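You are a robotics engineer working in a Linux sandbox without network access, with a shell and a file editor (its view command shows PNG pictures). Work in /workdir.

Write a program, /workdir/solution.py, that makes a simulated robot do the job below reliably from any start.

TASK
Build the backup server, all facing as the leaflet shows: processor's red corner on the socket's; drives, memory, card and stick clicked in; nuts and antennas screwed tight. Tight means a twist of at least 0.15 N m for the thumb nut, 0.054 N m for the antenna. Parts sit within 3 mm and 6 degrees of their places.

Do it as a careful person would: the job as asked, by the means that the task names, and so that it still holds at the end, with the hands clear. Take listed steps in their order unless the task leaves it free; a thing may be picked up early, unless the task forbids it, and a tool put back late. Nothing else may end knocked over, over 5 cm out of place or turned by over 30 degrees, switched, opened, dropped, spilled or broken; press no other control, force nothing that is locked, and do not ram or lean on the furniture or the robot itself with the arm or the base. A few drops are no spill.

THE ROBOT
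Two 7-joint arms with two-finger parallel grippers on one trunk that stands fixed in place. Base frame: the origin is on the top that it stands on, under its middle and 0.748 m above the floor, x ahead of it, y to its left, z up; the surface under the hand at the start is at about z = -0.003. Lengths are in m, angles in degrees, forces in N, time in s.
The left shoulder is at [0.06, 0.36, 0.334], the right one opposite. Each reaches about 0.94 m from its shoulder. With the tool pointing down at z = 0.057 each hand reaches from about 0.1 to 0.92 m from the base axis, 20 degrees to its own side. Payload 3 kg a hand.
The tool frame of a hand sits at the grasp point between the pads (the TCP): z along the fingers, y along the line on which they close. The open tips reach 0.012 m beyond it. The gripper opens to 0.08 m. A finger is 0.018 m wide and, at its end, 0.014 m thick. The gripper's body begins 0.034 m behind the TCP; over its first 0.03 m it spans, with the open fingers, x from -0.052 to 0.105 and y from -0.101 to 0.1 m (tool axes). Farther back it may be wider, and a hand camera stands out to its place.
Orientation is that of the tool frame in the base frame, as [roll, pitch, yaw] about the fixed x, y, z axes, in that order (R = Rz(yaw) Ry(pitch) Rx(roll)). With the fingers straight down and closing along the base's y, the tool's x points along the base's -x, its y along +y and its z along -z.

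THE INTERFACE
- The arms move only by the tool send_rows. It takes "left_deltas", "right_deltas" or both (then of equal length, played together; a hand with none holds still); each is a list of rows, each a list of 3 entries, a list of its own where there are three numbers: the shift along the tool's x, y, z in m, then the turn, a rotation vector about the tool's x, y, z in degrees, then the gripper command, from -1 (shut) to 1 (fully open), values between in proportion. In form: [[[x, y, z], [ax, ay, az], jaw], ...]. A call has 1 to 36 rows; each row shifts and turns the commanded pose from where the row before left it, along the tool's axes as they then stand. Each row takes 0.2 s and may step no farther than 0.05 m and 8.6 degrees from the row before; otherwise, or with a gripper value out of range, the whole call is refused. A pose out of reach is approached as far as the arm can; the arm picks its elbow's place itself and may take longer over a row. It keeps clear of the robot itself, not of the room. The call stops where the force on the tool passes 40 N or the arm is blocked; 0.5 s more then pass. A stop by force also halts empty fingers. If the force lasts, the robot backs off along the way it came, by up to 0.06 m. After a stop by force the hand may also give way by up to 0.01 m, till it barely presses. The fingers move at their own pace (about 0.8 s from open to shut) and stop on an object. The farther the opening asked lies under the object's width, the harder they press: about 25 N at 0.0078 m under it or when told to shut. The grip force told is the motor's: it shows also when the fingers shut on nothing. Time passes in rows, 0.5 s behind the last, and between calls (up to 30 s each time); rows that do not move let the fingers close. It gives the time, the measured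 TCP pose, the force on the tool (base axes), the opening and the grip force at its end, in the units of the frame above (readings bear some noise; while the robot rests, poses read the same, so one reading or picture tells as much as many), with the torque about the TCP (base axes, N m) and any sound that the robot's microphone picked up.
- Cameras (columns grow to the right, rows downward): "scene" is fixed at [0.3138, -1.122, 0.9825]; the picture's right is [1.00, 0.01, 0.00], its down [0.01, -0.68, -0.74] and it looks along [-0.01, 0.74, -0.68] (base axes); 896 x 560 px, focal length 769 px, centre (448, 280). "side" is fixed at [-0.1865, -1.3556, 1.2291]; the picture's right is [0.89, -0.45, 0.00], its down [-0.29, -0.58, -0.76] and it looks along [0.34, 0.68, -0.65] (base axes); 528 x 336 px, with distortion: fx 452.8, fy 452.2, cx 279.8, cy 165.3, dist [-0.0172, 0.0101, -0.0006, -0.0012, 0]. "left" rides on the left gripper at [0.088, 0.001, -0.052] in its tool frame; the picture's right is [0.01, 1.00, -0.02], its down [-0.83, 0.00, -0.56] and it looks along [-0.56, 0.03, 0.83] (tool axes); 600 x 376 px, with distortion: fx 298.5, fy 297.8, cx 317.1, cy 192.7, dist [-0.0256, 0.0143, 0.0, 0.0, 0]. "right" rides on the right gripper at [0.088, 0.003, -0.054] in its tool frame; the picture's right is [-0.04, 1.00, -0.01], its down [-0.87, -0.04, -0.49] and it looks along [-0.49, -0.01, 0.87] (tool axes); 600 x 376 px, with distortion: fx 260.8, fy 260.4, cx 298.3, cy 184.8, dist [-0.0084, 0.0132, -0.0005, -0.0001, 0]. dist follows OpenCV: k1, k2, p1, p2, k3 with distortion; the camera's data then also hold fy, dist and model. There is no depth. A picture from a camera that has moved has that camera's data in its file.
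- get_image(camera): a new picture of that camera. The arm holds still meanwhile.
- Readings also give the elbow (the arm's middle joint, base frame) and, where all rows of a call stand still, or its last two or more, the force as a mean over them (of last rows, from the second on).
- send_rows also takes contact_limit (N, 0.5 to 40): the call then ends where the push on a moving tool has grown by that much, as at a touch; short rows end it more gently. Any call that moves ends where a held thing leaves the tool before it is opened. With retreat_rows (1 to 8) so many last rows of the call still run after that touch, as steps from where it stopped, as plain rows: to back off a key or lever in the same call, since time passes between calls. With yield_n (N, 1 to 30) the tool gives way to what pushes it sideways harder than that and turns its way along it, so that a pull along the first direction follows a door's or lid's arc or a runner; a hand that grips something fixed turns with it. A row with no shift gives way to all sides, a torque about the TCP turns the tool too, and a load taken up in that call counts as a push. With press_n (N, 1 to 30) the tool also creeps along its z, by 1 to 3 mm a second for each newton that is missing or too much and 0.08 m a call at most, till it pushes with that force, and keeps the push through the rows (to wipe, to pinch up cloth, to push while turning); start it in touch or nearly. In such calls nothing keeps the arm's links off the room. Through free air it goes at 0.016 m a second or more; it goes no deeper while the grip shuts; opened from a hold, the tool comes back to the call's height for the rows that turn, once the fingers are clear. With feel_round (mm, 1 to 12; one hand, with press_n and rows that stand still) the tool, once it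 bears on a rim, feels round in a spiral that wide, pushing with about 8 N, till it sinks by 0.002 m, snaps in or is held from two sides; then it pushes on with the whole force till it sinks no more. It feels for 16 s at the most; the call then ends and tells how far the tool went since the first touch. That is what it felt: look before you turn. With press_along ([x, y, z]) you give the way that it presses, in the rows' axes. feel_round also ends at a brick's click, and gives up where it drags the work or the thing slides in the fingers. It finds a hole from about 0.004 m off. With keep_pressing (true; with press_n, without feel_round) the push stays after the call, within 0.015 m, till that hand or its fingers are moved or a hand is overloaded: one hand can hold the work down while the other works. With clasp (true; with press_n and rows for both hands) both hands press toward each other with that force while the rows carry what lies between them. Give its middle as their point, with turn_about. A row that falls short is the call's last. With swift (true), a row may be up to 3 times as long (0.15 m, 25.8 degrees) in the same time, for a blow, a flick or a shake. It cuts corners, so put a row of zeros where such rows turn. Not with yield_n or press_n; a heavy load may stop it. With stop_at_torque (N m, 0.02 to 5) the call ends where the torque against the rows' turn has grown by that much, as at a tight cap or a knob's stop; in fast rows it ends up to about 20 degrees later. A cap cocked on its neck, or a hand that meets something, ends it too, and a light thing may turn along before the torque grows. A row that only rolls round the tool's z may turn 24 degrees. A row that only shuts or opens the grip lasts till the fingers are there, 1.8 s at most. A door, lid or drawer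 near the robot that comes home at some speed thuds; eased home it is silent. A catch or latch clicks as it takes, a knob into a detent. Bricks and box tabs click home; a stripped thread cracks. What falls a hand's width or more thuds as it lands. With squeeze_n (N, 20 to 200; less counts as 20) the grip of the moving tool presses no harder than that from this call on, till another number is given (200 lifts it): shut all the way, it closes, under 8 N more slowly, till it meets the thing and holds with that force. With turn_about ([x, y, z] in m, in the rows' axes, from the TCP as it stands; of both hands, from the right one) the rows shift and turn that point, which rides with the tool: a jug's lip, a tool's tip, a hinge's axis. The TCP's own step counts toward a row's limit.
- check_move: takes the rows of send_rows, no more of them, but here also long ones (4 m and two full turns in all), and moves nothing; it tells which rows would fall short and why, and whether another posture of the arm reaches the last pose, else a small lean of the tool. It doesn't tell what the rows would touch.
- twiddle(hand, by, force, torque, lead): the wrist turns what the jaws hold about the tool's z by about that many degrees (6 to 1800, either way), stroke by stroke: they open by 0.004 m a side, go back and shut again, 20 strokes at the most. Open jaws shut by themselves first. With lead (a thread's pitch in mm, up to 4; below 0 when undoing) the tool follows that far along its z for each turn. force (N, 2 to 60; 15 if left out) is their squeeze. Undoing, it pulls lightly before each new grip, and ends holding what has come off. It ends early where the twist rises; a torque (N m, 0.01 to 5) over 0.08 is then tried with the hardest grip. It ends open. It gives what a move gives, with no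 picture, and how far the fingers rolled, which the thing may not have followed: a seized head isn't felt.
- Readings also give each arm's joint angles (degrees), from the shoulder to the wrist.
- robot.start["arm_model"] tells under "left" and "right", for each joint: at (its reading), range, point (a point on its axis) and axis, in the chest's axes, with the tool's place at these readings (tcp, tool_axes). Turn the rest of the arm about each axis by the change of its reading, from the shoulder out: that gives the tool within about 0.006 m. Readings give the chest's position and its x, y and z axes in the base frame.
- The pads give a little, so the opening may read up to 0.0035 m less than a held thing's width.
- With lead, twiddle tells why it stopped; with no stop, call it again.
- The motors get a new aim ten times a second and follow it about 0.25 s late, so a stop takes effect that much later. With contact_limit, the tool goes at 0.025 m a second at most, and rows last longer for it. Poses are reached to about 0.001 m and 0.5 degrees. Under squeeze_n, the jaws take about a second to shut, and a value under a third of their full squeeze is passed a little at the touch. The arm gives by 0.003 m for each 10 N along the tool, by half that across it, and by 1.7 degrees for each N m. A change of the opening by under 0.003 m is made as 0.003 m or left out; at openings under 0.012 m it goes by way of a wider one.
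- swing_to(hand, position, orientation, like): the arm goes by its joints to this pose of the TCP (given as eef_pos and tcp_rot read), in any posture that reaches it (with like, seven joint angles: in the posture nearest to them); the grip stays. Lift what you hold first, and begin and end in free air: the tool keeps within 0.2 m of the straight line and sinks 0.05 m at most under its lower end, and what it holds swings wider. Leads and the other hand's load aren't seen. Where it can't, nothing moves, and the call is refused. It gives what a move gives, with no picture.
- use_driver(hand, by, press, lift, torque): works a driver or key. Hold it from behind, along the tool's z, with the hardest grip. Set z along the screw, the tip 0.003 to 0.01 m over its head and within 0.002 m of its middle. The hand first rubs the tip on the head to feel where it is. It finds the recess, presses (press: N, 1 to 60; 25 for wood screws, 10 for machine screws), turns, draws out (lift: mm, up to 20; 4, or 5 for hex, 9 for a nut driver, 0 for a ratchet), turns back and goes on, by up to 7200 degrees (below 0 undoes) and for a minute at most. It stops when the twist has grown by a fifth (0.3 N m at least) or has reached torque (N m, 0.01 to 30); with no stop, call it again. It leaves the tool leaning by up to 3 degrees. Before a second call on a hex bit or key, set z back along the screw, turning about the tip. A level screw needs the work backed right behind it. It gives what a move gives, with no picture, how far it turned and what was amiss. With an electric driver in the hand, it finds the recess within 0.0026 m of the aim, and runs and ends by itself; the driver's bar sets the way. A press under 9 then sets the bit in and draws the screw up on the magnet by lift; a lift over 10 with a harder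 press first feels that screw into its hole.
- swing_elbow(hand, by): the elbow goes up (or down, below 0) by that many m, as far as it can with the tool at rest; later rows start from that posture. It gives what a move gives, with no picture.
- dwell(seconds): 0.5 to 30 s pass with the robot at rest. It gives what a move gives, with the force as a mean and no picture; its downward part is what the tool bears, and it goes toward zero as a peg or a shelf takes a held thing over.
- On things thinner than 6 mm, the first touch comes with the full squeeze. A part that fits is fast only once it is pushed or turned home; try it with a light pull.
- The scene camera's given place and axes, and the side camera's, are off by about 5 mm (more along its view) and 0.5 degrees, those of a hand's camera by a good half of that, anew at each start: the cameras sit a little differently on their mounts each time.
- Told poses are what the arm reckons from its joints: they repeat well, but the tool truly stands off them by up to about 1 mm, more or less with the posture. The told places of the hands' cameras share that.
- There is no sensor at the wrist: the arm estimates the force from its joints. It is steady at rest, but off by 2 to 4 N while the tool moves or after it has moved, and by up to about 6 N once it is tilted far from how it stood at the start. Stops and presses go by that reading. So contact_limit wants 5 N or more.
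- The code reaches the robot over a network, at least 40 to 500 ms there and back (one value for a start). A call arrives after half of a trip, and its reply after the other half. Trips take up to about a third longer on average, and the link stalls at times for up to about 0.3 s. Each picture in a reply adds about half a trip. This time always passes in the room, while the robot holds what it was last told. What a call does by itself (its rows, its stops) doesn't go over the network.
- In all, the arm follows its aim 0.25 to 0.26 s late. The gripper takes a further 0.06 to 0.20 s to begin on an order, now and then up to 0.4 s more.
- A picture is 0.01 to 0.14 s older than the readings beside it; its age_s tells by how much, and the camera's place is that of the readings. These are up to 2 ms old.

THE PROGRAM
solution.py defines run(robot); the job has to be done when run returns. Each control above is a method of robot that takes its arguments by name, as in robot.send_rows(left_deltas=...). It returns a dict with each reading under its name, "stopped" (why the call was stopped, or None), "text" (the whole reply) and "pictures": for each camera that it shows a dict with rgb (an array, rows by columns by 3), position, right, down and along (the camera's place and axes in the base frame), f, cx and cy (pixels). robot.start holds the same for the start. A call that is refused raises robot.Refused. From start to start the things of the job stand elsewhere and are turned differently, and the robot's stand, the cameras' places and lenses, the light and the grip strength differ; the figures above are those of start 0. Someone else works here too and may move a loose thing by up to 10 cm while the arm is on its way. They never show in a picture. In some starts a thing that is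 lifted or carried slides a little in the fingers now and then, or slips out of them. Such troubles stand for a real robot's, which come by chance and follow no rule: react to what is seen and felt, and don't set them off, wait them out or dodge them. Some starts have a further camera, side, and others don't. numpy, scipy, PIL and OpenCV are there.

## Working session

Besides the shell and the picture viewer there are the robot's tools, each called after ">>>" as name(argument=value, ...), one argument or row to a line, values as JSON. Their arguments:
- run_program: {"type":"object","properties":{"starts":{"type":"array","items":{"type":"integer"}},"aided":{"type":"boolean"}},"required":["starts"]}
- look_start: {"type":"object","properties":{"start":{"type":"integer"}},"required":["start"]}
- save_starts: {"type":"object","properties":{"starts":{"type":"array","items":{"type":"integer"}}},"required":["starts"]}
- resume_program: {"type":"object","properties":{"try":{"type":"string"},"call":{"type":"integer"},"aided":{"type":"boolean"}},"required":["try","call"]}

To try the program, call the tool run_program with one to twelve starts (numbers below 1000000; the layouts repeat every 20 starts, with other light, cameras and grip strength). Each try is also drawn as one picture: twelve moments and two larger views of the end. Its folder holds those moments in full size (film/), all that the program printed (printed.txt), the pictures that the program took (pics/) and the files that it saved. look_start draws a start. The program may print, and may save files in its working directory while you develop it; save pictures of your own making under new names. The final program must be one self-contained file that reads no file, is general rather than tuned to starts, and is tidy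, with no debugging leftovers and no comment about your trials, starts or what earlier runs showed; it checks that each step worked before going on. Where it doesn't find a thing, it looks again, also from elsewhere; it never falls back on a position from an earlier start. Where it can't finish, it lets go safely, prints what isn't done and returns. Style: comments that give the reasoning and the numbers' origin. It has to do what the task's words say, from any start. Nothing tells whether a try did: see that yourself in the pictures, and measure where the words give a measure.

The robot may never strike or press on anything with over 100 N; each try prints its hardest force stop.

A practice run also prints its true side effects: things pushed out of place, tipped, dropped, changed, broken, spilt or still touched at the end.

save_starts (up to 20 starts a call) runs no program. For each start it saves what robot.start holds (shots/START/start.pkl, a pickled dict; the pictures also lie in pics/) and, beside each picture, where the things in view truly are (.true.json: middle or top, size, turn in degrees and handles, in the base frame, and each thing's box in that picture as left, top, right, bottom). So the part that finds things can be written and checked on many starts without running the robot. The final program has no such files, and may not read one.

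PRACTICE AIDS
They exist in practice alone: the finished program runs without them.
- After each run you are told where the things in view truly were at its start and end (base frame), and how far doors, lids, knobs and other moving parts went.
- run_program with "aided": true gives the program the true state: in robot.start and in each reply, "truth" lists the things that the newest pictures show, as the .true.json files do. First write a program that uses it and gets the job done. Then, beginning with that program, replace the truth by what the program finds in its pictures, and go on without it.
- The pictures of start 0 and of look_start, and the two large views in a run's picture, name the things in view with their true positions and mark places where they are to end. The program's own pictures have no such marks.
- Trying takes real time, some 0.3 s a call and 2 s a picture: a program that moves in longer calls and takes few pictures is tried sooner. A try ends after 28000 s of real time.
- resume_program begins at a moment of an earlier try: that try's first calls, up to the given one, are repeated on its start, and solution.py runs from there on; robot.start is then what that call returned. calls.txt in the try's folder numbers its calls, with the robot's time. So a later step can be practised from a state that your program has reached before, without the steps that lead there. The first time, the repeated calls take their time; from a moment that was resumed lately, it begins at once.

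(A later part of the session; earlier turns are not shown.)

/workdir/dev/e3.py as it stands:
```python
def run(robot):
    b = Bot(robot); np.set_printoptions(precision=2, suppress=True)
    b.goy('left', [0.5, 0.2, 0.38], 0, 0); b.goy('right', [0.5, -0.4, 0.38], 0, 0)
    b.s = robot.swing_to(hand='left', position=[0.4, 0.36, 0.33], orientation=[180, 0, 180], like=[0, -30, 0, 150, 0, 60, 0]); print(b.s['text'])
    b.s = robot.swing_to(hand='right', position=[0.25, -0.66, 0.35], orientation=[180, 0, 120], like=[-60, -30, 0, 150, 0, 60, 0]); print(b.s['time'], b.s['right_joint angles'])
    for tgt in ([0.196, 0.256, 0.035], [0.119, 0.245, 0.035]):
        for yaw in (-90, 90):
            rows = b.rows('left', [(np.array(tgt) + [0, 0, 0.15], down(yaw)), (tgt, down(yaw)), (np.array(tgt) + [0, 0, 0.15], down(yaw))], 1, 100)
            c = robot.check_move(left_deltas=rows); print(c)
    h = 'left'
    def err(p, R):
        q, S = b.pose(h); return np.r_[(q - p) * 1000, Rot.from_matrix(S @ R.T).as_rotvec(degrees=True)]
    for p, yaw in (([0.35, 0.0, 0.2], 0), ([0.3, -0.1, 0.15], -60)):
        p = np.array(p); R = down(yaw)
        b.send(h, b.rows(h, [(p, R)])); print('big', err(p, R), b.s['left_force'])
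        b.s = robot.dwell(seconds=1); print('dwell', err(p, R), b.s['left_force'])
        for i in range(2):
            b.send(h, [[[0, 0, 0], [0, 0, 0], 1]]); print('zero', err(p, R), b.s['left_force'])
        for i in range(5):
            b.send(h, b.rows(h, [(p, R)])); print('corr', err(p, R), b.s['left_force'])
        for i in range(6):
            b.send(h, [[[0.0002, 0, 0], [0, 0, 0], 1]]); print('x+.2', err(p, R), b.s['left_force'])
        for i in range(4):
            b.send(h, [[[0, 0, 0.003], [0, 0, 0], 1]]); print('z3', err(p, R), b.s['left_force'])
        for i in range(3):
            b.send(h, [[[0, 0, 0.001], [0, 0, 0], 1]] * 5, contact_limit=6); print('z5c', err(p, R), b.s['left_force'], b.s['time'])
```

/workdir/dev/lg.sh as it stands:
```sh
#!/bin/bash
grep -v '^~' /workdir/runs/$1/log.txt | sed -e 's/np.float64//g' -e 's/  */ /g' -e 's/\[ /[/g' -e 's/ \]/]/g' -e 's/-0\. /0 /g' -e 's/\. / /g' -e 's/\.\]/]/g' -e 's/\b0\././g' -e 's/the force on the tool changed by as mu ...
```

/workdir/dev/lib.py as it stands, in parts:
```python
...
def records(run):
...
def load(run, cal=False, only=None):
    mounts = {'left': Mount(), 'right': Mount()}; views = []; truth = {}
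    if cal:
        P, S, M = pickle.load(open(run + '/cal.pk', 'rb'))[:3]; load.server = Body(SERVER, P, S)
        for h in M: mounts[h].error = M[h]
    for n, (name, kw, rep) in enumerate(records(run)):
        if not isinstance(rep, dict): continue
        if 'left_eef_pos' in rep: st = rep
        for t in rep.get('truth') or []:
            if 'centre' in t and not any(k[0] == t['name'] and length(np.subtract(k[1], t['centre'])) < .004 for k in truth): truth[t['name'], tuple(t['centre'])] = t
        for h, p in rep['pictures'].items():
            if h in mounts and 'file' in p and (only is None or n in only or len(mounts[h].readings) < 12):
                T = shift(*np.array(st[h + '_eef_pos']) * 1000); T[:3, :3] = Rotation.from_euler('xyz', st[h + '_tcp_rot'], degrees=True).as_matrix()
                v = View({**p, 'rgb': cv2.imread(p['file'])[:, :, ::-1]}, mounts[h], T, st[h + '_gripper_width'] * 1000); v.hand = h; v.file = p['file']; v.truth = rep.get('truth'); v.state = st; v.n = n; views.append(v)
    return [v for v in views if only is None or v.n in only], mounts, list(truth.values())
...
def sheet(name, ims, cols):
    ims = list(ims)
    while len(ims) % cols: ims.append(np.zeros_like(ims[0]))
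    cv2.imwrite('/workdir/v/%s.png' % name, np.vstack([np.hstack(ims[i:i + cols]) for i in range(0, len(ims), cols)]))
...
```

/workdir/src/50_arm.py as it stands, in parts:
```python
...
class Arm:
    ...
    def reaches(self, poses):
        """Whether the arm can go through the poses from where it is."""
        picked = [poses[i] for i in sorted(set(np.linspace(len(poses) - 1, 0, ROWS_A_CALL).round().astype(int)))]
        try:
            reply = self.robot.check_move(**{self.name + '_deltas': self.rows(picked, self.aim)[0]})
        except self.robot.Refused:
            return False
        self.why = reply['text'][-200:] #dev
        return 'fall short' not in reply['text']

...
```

View /workdir/runs/015_start21/film.png

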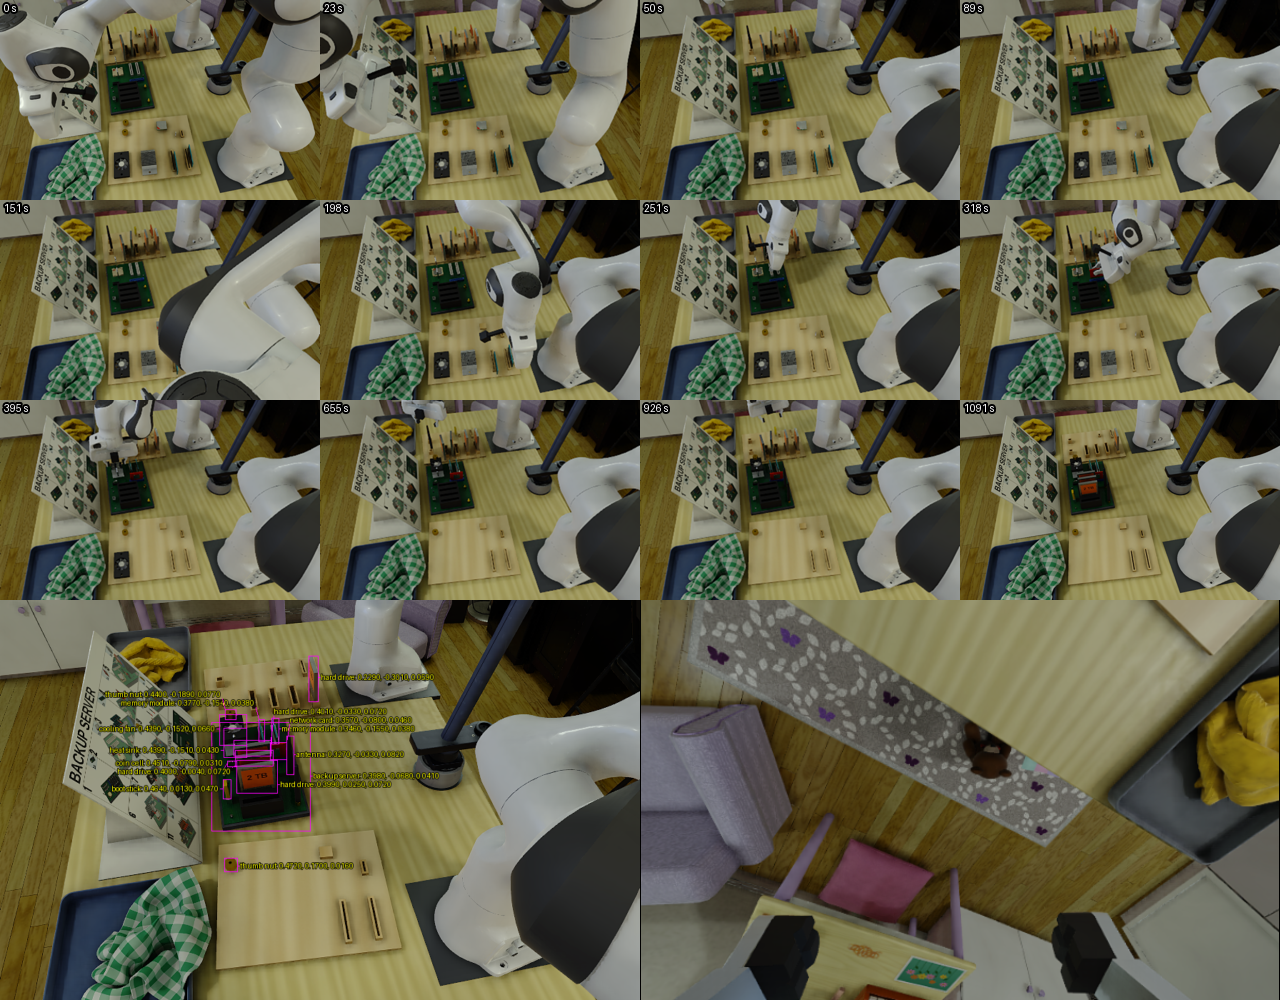

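```bash
cd /workdir && cat > /tmp/a.py <<'E'
exec(open('/workdir/dev/lib.py').read())
ims=[]
for s,ns in ((21,(111,116)),(24,(112,117)),(33,(108,113))):
    run='/workdir/runs/015_start%d'%s
    R=records(run)
    for n in ns:
        p=list(R[n][2]['pictures'].values())[0]
        im=cv2.imread(p['file'])[::-1,::-1]
        im=(255*(im/255.)**0.6).astype(np.uint8)
        ims.append(cv2.resize(np.ascontiguousarray(im[0:200,150:450]),None,fx=2.2,fy=2.2,interpolation=cv2.INTER_CUBIC))
    for n in range(ns[1]+1,ns[1]+5):
        print(s,n,R[n][0],{k:v for k,v in R[n][1].items() if 'deltas' not in k}, R[n][2].get('stopped'), {k:v for k,v in R[n][2].items() if 'torque' in k and (('right' in k)==(s!=33))})
sheet('a',ims,2)
E
python3 /tmp/a.py
```

```text
21 117 send_rows {} None {'right_ft_torque': [-0.05, 0.04, -0.01]}
21 118 send_rows {'contact_limit': 10} stopped in row 5 (right hand): the force on the tool changed by as much as was asked; the commanded pose now lies on the row's line, as far along as the tool got {'right_ft_torque': [-0.1, 0.12, -0.06]}
21 119 send_rows {'press_n': 10, 'press_along': [0.0034906514152237326, 0.006981217765734895, 0.999969538511651], 'feel_round': 2.5} stopped in row 1 (right hand): the force on the tool passed its limit at 93 N (the readings are from after the stop); the commanded pose is now the measured one {'right_ft_torque': [-0.09, -0.1, -0.02]}
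21 120 send_rows {} None {'right_ft_torque': [-0.15, -0.08, -0.05]}
24 118 send_rows {} None {'right_ft_torque': [0.46, -0.07, -0.1]}
24 119 send_rows {'contact_limit': 10} stopped in row 4 (right hand): the force on the tool changed by as much as was asked; the commanded pose now lies on the row's line, as far along as the tool got {'right_ft_torque': [0.35, 0.04, -0.06]}
24 120 send_rows {'press_n': 10, 'press_along': [0.001745328365898309, 0.0017453257076118802, 0.9999969538288951], 'feel_round': 2.5} stopped in row 1 (right hand): it sank and bears again, or is held from two sides; the commanded pose is now the measured one {'right_ft_torque': [0.27, -0.25, 0.02]}
24 121 send_rows {} None {'right_ft_torque': [0.27, -0.2, 0.0]}
33 114 send_rows {} None {'left_ft_torque': [0.02, 0.0, 0.23]}
33 115 send_rows {'contact_limit': 10} None {'left_ft_torque': [0.01, -0.16, 0.18]}
33 116 send_rows {'press_n': 10, 'press_along': [5.421010862427522e-20, -0.0017453283658983225, 0.9999984769132876], 'feel_round': 2.5} None {'left_ft_torque': [0.24, -0.05, 0.43]}
33 117 send_rows {} None {'left_ft_torque': [0.08, 0.03, 0.22]}
```

View /workdir/v/a.png

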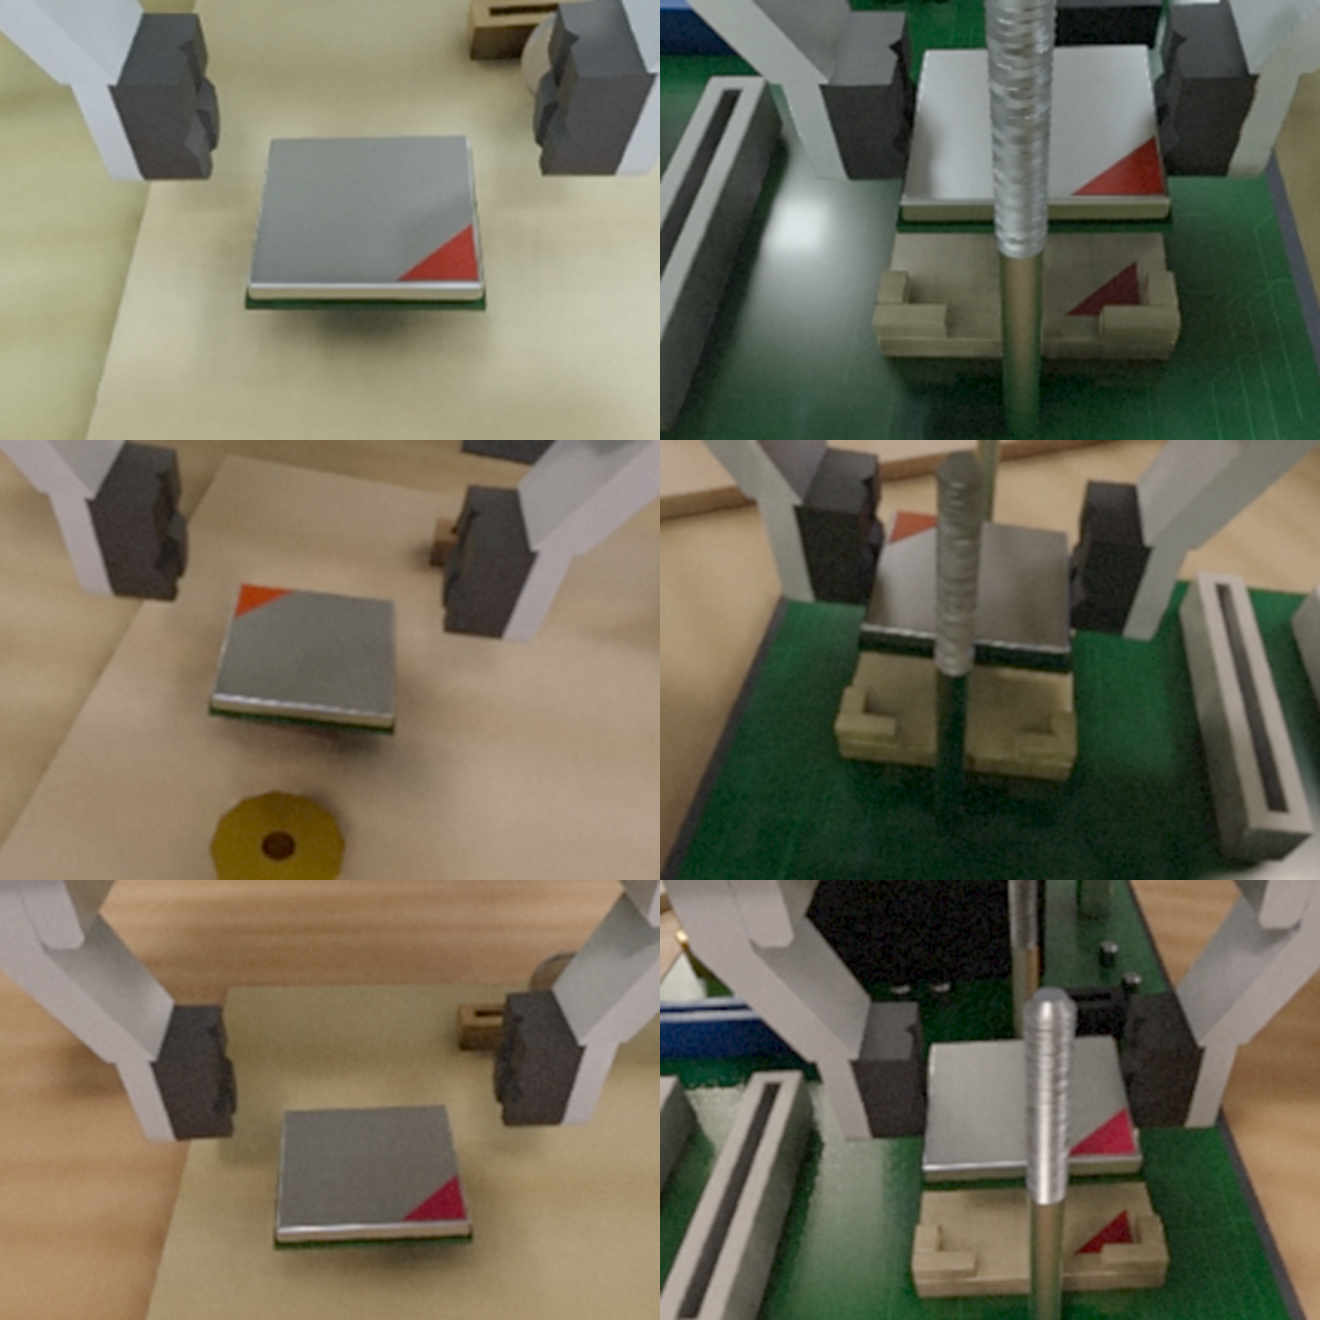

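```bash
cd /workdir && for s in 21 24 33; do echo "--- $s"; dev/lg.sh 015_start$s | grep -E "==|enter|FEEL|down|press|server 1" | awk '/== heat/{f=1} /== boot/{f=0} !f' | cut -c1-100 | sed -e 's/0000000000[0-9]*//' -e 's/9999999999[0-9]*//' ; done
```

```text
--- 21
97 == processor
116 server 1 [-1.1 .3 -.1 0 0 -.1] .62
118 enter [.3 -.3 2.9 -.4 -.1 -.1] [.9 1.4 1.5] 37.4 contact 
119 FEEL [.4 -.8 2.1 -.1 -1.3 .3] [-1.6 1.1 1.7] 37.4 the force on the tool passed its
119 TROUBLE it does not enter its seat
121 == memory module
139 server 1 [1 -.3 .2 0 0 .5] .63
141 enter [0 -.5 6.1 .1 0 .1] [-.5 -.4 1] 70.0 contact 
142 down [0 -.4 5.8 .1 0 .1] [-.8 -.7 1.2] 70.0 contact 
143 press 14 [.2 -.5 4.3 0 0 .1] [-5.8 -2.1 15.9] 70.0 
144 press 22 [.2 -.3 .2 0 0 .2] [-7.3 -2.3 18.7] 70.0 snap 
148 == memory module
164 server 1 [-.3 -.2 -.2 0 0 -.3] .73
166 enter [0 -.2 6.7 -.2 -.1 .1] [-.4 -1.4 1.3] 70.0 contact 
167 FEEL [-.3 -.3 5.4 .1 .8 1] [-.5 -1.4 1.1] 70.0 sank 
168 down [.1 0 5.3 0 .4 .6] [.3 -1.2 .7] 70.0 contact 
169 press 14 [.1 0 5 -.2 .1 .3] [-.7 -6.2 15.4] 70.0 
170 press 22 [.2 0 1.7 .2 0 .2] [.5 -6.1 18.2] 70.0 snap 
174 == network card
199 server 1 [-.1 -.2 .5 0 0 -0] .67
201 enter [.1 -.3 5.9 0 .1 .1] [.5 -2.8 1.4] 5.5 contact 
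202 down [0 -.2 5.4 0 .1 .1] [.1 -2.8 -1.4] 5.5 contact 
203 press 14 [-.3 -.4 4.7 0 .1 .1] [-1 -5.9 13.6] 5.5 
204 press 22 [.1 -.5 .3 -.1 .3 .1] [-.3 -4 17.6] 5.5 snap 
208 == coin cell
224 server 1 [-.2 .3 0 0 0 .1] .56
226 enter [.1 -.2 2.8 0 -.2 -.1] [-.5 .8 -.4] 2.2 
227 down [.4 -.2 .5 .1 .2 .3] [-1.6 .7 3.9] 2.2 
402 == boot stick
418 server 1 [-.4 .4 -.1 0 0 -.1] .72
420 enter [.4 -.7 8.4 0 .1 .3] [-1.4 -1.5 5.6] 17.6 
421 down [0 -.4 4.6 0 0 -.2] [.5 -1.1 1.5] 17.6 contact 
422 press 14 [-.1 0 4.5 0 -.2 -.3] [-2.2 -4.1 13.4] 17.6 
423 press 22 [-.4 .4 .1 0 0 -.3] [-3.5 -5.8 21] 17.6 snap 
427 == hard drive
443 server 1 [.5 .2 -.4 0 0 .1] .6
445 enter [.2 0 35.1 0 -.1 -0] [-.3 .2 .5] 72.2 contact 
446 FEEL [.7 .4 1 .2 -.2 .1] [.2 .2 .8] 72.2 sank snap 
447 down [0 0 1 .2 -.2 .1] [-1.4 -.6 4.2] 72.2 
456 == hard drive
477 server 1 [1.1 .7 -.1 0 0 -0] .59
479 enter [.4 .1 31.2 .1 .1 .1] [.9 3.1 -1.2] 72.2 
480 down [.5 -.2 1.8 0 -.1 .2] [-.6 .9 -1.4] 72.2 contact snap 
489 == hard drive
505 server 1 [.1 0 -.1 0 0 -0] .53
507 enter [-.7 .2 31.2 .1 .3 -0] [-.7 .8 -.7] 72.2 
508 down [-.4 -.1 2.5 -.1 .1 -0] [-2.5 2 4.4] 72.2 
509 press 14 [-.2 0 1.5 -.1 .2 -0] [-6.5 5.4 12] 72.2 snap 
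513 == hard drive
--- 24
97 == processor
117 server 1 [.7 .2 .3 0 0 .1] .6
119 enter [-.4 -.5 2.4 .1 .2 0] [.9 -1.9 0] 33.6 contact 
120 FEEL [.2 -.2 -.2 0 -.1 .5] [-.2 -1.3 -.3] 33.6 sank 
129 == memory module
145 server 1 [0 .1 .2 0 0 .2] .62
147 enter [.3 -.8 7.1 .1 -.1 .1] [.4 -1.3 .3] 63.3 contact 
148 FEEL [.4 -.5 3.5 -.4 -.1 .1] [1.5 -.1 -.2] 63.3 sank 
149 down [0 0 3.5 -.1 -.1 .1] [.3 -1.2 .1] 63.3 contact 
150 press 14 [0 0 3.1 -.2 -.1 .2] [-2.6 -5.5 13.9] 63.3 
151 press 22 [-.1 0 -.9 -.2 -.3 .1] [-3.9 -7.9 23.2] 63.3 snap 
155 == memory module
173 server 1 [-.2 .1 .2 0 0 -.1] .67
175 enter [.1 .3 7.1 0 0 .1] [0 -1.8 .5] 63.3 contact 
176 FEEL [.2 -1.6 3.4 .3 .4 -1] [-.1 -.3 .2] 63.3 sank 
177 down [.1 .1 3.4 .2 .4 -.8] [-.4 -.2 -.1] 63.3 contact 
178 press 14 [0 .3 3.4 .2 .3 -.6] [-2.8 -4.2 13.3] 63.3 
179 press 22 [.1 .2 3.3 .2 .4 -.5] [-3.9 -6.7 21.1] 63.3 
180 press 30 [.1 .1 2.4 .2 .5 -.5] [-5.6 -8.5 29.6] 63.3 
--- 33
97 == processor
113 server 1 [-1 -.8 .3 0 0 0] .71
115 enter [-.1 .5 3.1 .1 .1 .1] [-.6 .1 5.7] 37.1 
116 FEEL [2 -1.8 .2 1 -2.5 -0] [3.7 -2.6 8.2] 37.1 
120 == memory module
139 server 1 [2.1 -.2 -.1 0 0 .7] .57
141 enter [.6 .9 6.3 0 .1 .1] [2 -.8 .2] 69.6 contact 
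142 down [.6 .9 6.2 0 .1 .1] [1.4 -.5 1.5] 69.6 contact 
143 press 14 [.6 .5 5 .1 .2 .1] [-4.3 -2.5 15.2] 69.6 
144 press 22 [.5 .7 3.8 0 .1 .1] [-6.4 -4 21.6] 69.6 
145 press 30 [.5 .5 .1 0 -.1 .1] [-9 -5 30.9] 69.6 snap 
149 == memory module
165 server 1 [-.2 .6 0 0 0 -.2] .65
167 enter [.7 0 6.3 0 -.2 .2] [2.5 -1.6 .3] 69.6 contact 
168 down [.5 -.1 5.5 -.3 .2 -.3] [1.4 -1.2 1.6] 69.6 contact 
169 press 14 [.5 -.1 4.8 -.4 .2 -.3] [-1.9 -3.1 13.9] 69.6 
170 press 22 [.7 .3 .4 -.4 .1 -.2] [-2.9 -5 20.3] 69.6 snap 
174 == network card
190 server 1 [-.5 .6 .3 0 0 -0] .58
192 enter [1.1 .7 8.1 -.2 -.2 -.2] [1.8 -1 .7] 4.8 contact 
193 FEEL [-1.4 -.4 6.6 -.2 -.4 -.4] [2.6 -1.3 .9] 4.8 the force on the tool passed its limit a 
194 down [.3 -.3 5.4 -.2 -.4 -.4] [2.2 0 2] 4.8 contact 
195 press 14 [.3 -.3 4.9 -.3 -.4 -.3] [-.7 .7 11.5] 4.8 
196 press 22 [.3 .1 2.3 -.4 -.4 -.3] [-2.2 -2.7 20] 5.0 
197 press 30 [.3 .2 -.2 -.3 -.4 -.3] [-2.7 -3.2 32.4] 5.0 snap 
201 == coin cell
217 server 1 [.1 -.9 .2 0 0 -.2] .45
219 enter [.2 -.5 2.9 0 0 -.2] [-.2 0 -.2] 2.4 
220 down [.4 -.1 .3 0 0 -.2] [-1 -1.8 1.8] 2.4 
343 == boot stick
360 == hard drive
376 server 1 [1.6 -.5 .7 0 0 -0] .54
378 enter [0 -.1 30.8 0 0 0] [-.3 -1.5 -.5] 9.6 
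379 down [-.2 -.4 .1 -.1 -.2 0] [-2.6 .4 -1.5] 9.6 contact snap 
388 == hard drive
405 == hard drive
426 server 1 [-.9 -1.1 -.1 0 0 .6] .54
428 enter [-.5 .3 35.3 0 .4 -.3] [-.5 2.7 7.6] 71.6 
429 FEEL [-1 -3.3 -.5 -1.3 .4 -.9] [.1 -.3 2.8] 71.6 sank snap 
438 == hard drive
```

```bash
cd /workdir && dev/lg.sh 015_start21 | tail -22 | cut -c1-150; cat > /tmp/a.py <<'E'
exec(open('/workdir/dev/lib.py').read())
R=records('/workdir/runs/015_start21')
for n in range(513,len(R)):
    name,kw,rep=R[n]
    if name=='check_move': print(n, list(kw)[0][:5], len(list(kw.values())[0]), rep['text'][-330:].replace('\n',' ') if n in (514,515,516,517,518,519,520,526,527) else '')
    else: print(n,name, rep.get('left_eef_pos'), rep.get('right_eef_pos'), rep.get('right_joint angles'))
E
python3 /tmp/a.py; for s in 21 33; do dev/lg.sh 015_start$s | grep -E "held \[" | cut -c1-70; done
```

```text
507 enter [-.7 .2 31.2 .1 .3 -0] [-.7 .8 -.7] 72.2 
508 down [-.4 -.1 2.5 -.1 .1 -0] [-2.5 2 4.4] 72.2 
509 press 14 [-.2 0 1.5 -.1 .2 -0] [-6.5 5.4 12] 72.2 snap 
511 TROUBLE the hand fell short
513 == hard drive
513 option (25, (34.7)) left w 72 twist -59 -1
514 option (36, (53.9)) left w 72 lean 10 10 strain 0 0 twist -62 -4
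516 option (37, (34.4)) left w 72 lean 10 10 strain 0 0 twist -56 2
517 option (48, (46.2)) left w 72 lean 20 20 strain 0 0 twist -65 -8
527 no viewpoint
535 no viewpoint
535 ght)]
 ^^^^^^^^^^^^^^^^^^^^^^^^^^^^^^^^^^^^^^^^^^^^^^^^^^^^^^^^^^^^^^^^^^^^^^^^^^^^^^^^^^^^^^^^^^^^^^^^^^^^^^^^^^^^^^
 File "solution.py", line 670, in guesses
 weight = weight * cv2.erode(np.uint8(seen), np.ones((7, 7)))
 ~~~~~~~~~^^^^^^^^^^^^^^^^^^^^^^^^^^^^^^^^^
cv2.error: OpenCV(4.12.0) :-1: error: (-5:Bad argument) in function 'erode'
> Overload resolution failed:
> - src is not a numpy array, neither a scalar
> - Expected Ptr<cv::UMat> for argument 'src'


513 send_rows [0.3995, 0.0253, 0.1912] [0.2601, -0.6903, 0.3399] [-57.5, -28.9, -1.3, 146.3, -0.6, 62.7, 1.9]
514 left_ 16 left hand would fall short: row 13 (row 13: the arm would meet the other arm; short by 0.023 m and 5.0 degrees; no clear posture reaches the last pose from here; it does with the tool turned by [-15.0, 0.0, 0.0] degrees about the base axes)
515 left_ 16 every row is in reach
516 left_ 36 left hand would fall short: row 20 (row 20: the arm would meet the other arm; short by 0.033 m and 0.0 degrees; another posture of the arm reaches the last pose)
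517 left_ 16 left hand would fall short: row 12, 13, 14, 15, 16 (row 12: the arm would meet the other arm; short by 0.009 m and 2.0 degrees; no clear posture reaches the last pose from here; it does with the tool turned by [-10.0, 11.0, -2.0] degrees about the base axes)
518 left_ 16 every row is in reach
519 left_ 36 every row is in reach
520 left_ 11 left hand would fall short: row 10 (row 10: the arm would meet the other arm; short by 0.038 m and 1.0 degrees; no clear posture reaches the last pose from here; it does with the tool turned by [-15.0, 3.0, 0.0] degrees about the base axes)
521 left_ 23 
522 left_ 11 
523 left_ 20 
524 left_ 11 
525 left_ 11 
526 left_ 23 left hand would fall short: row 20, 21, 22, 23 (row 20: the arm would meet the other arm; short by 0.007 m and 3.0 degrees; no clear posture reaches the last pose from here)
527 left_ 11 left hand would fall short: row 11 (row 11: the arm would meet the other arm; short by 0.025 m and 2.0 degrees; no clear posture reaches the last pose from here; it does with the tool turned by [-12.0, 10.0, 0.0] degrees about the base axes)
528 left_ 13 
529 left_ 11 
530 left_ 16 
531 left_ 13 
532 left_ 13 
533 left_ 11 
534 left_ 16 
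535 left_ 13 
536 send_rows [0.3997, 0.0251, 0.1907] [0.2601, -0.6903, 0.3399] [-57.5, -28.9, -1.2, 146.3, -0.6, 62.7, 1.9]
537 send_rows [0.4001, 0.0252, 0.2407] [0.2601, -0.6903, 0.3399] [-57.5, -28.9, -1.3, 146.3, -0.6, 62.7, 1.9]
538 send_rows [0.2601, 0.6905, 0.3388] [0.2601, -0.6902, 0.3399] [-57.4, -28.9, -1.3, 146.3, -0.6, 62.7, 1.9]
539 swing_to [0.2602, 0.6903, 0.3401] [0.26, -0.6902, 0.3399] [-57.4, -28.9, -1.3, 146.3, -0.6, 62.7, 1.9]
116 held [.8 0 .4 -.1 -.2 .2] .64 true [1.2 .1 1] 37.400000000000006
139 held [.2 .7 .8 2.3 -.1 0] .77 true [-.4 -.6 .5] y0 t1 70.0
164 held [-.1 -.2 -.1 -.4 .1 -.3] .78 true [.8 .3 -.3] 70.0
199 held [-.9 0 0 -.1 .2 -.1] .57 true [.4 .3 .2] 5.5
224 held [0 0 0 0 0 0] .29 true [-.8 .9 -.2] y1 t0 2.2
252 held [.1 -.1 1 .1 -.1 0] .79 true [1 .9 .5] 49.5
282 held [-.1 .3 0 -.4 .6 -.2] .49 true [.5 0 -0] y0 t1 50.6
310 held [-.1 .2 .1 .3 .2 -0] .64 true [.2 .1 .5] 21.6
358 held [.3 -.6 .5 -.3 -.1 -0] .46 true [-.1 .5 -.7] 8.4
388 held [1.7 .7 .5 .5 -1.1 -0] .49 true [-72.3 -41.1 -21.6] 8.4
418 held [0 -.1 -.1 -.8 0 .1] .62 true [-.3 -1 .2] y0 t1 17.6
443 held [-.7 .1 0 -.5 .3 .2] .74 true [.7 -.1 .2] 72.2
477 held [-.5 .6 -.3 .5 .2 -.1] .6 true [-.3 .1 -.7] 72.2
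505 held [.2 -.4 .1 .1 -.3 .1] .61 true [.2 -.5 -.4] y0 t1 72.2
113 held [.4 0 -.8 -.1 -1 .2] .57 true [-.5 -.4 -1.2] y0 t1 37.1999999
139 held [-.3 -.1 .3 1.2 .2 .1] .74 true [0 -.1 0] 69.6
165 held [-.4 -.6 .3 1 .1 -.2] .72 true [-.3 -.7 -.6] y0 t1 69.6
190 held [.7 .1 -.1 .3 -1.1 .1] .52 true [.4 -.1 -.8] y-1 t2 4.8
217 held [.4 0 .6 0 -.2 -0] .15 true [.1 .4 -.1] 2.4
245 held [-.4 -.3 .4 .3 0 -.1] .73 true [.1 .2 -.2] 49.2
277 held [-.2 .1 -1.7 -.1 2.7 .1] .4 true [0 -.7 -3.9] y0 t1 50.0
305 held [.5 -.8 .7 -.7 -.4 -0] .6 true [-.3 -.2 .5] 8.4
336 held [-2.2 -3.9 .4 -1.9 1 0] .33 true [.1 -81.9 -17.7] 8.200000000
376 held [4.2 -.2 .1 -.1 -1.6 -.1] .54 true [.5 .7 -.3] 9.6
426 held [.2 1.2 1.3 .1 -.4 -.4] .68 true [.3 .8 .1] y1 t1 71.6
```

```bash
cd /workdir && dev/lg.sh 015_start33 | awk '/== heat/{f=1} /== boot/{f=0} f' | cut -c1-140 | head -50
```

```text
229 == heat sink
229 option (24, (19.1)) right w 49 twist -11 -57
237 located 2 [-.1 .1 -.4 -.4 .2 -.4] .67 [-.1 -.4 -.4] 
240 pre [-.1 -.4 -.4]
242 width 49.2 49.2 31.5 [.7 -2.2 1.8]
245 held [-.4 -.3 .4 .3 0 -.1] .73 true [.1 .2 -.2] 49.2
245 server 1 [.3 0 .3 0 0 .1] .39
257 server 4 [-.1 -.1 .3 0 0 .1] .34
257 server 4 [0 0 0 0 0 -0] .34
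257 TROUBLE the server is not where it was
259 == cooling fan
261 option (37, (32.1)) left w 51 lean 10 10 strain 0 0 twist -25 -53
269 located 2 [.3 .2 .2 .4 -.4 .2] .69 [.2 .1 -.2] 
272 pre [.2 .1 -.2]
274 width 50.2 51.3 30.6 [2.5 .9 .4]
277 held [-.2 .1 -1.7 -.1 2.7 .1] .4 true [0 -.7 -3.9] y0 t1 50.0
277 server 1 [-.9 -.3 .1 0 0 -.1] .56
279 enter [.3 .3 19.3 0 .1 .3] [.5 .1 .9] 50.0 
280 down [.2 -.8 3.8 0 -.1 .2] [-.6 -.4 .7] 50.0 contact 
281 press [.3 -1 3.7 -.1 -.1 .1] [-4.5 .6 12.8] 50.0 
283 TROUBLE the hand fell short
285 == thumb nut
285 TROUBLE no hand gets at it
287 == thumb nut
287 TROUBLE no hand gets at it
289 == antenna
289 option (68, (8.5)) left w 9 lean 30 30 strain 0 0 twist 43 122
297 located 2 [1 1.4 .2 -.2 0 .1] .47 [.5 -.4 1] 
300 pre [.5 -.4 1]
302 width 8.4 9.2 31.2 [.9 -1.5 -.1]
305 held [.5 -.8 .7 -.7 -.4 -0] .6 true [-.3 -.2 .5] 8.4
305 server 1 [.4 -.1 -.6 0 0 .1] .57
307 enter [0 .4 3.4 .1 0 -.3] [1.4 -4.4 -2.9] 8.4 
308 down [-.1 .2 3.4 .1 0 -.2] [.7 -.6 6.8] 8.4 
309 twiddle [2.6 1.2 3.2 .9 -1.7 -4.6] [1.6 -2.2 -.8] 15.6 tight 2.0
318 server 2 [-.3 .1 -.3 0 0 -.1] .6
318 seated [-.9 .4 1.5 .2 .2 -.1] .61 true [.3 -.1 3.9]
318 == antenna
320 option (140, (27.4)) right w 9 lean 60 60 strain 0 0 twist 49 121
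328 located 2 [1 1.3 -1.5 .3 .4 -1.5] .47 [-210.2 238 26.8] 
331 pre [-210.2 238 26.8]
333 width 8.200000000000001 9.2 31.0 [1.9 .9 3]
336 held [-2.2 -3.9 .4 -1.9 1 0] .33 true [.1 -81.9 -17.7] 8.200000000000001
336 server 1 [-1.2 1 .2 0 0 -0] .65
338 enter [-.1 -.5 7.5 0 .2 .1] [1.8 -2.2 3.9] 8.200000000000001 contact 
339 FEEL [-.5 -.7 5.8 -.2 0 -.5] [3.2 -1 13.1] 8.4 
340 down [.2 .1 5.6 -.2 0 0] [2 -.3 2.6] 8.4 contact 
341 twiddle [-10.9 12.1 5.6 4.8 8.1 -5.5] [2.3 -1.9 3.1] .0 the grip shut on nothing 1.0
341 TROUBLE it did not come tight
```

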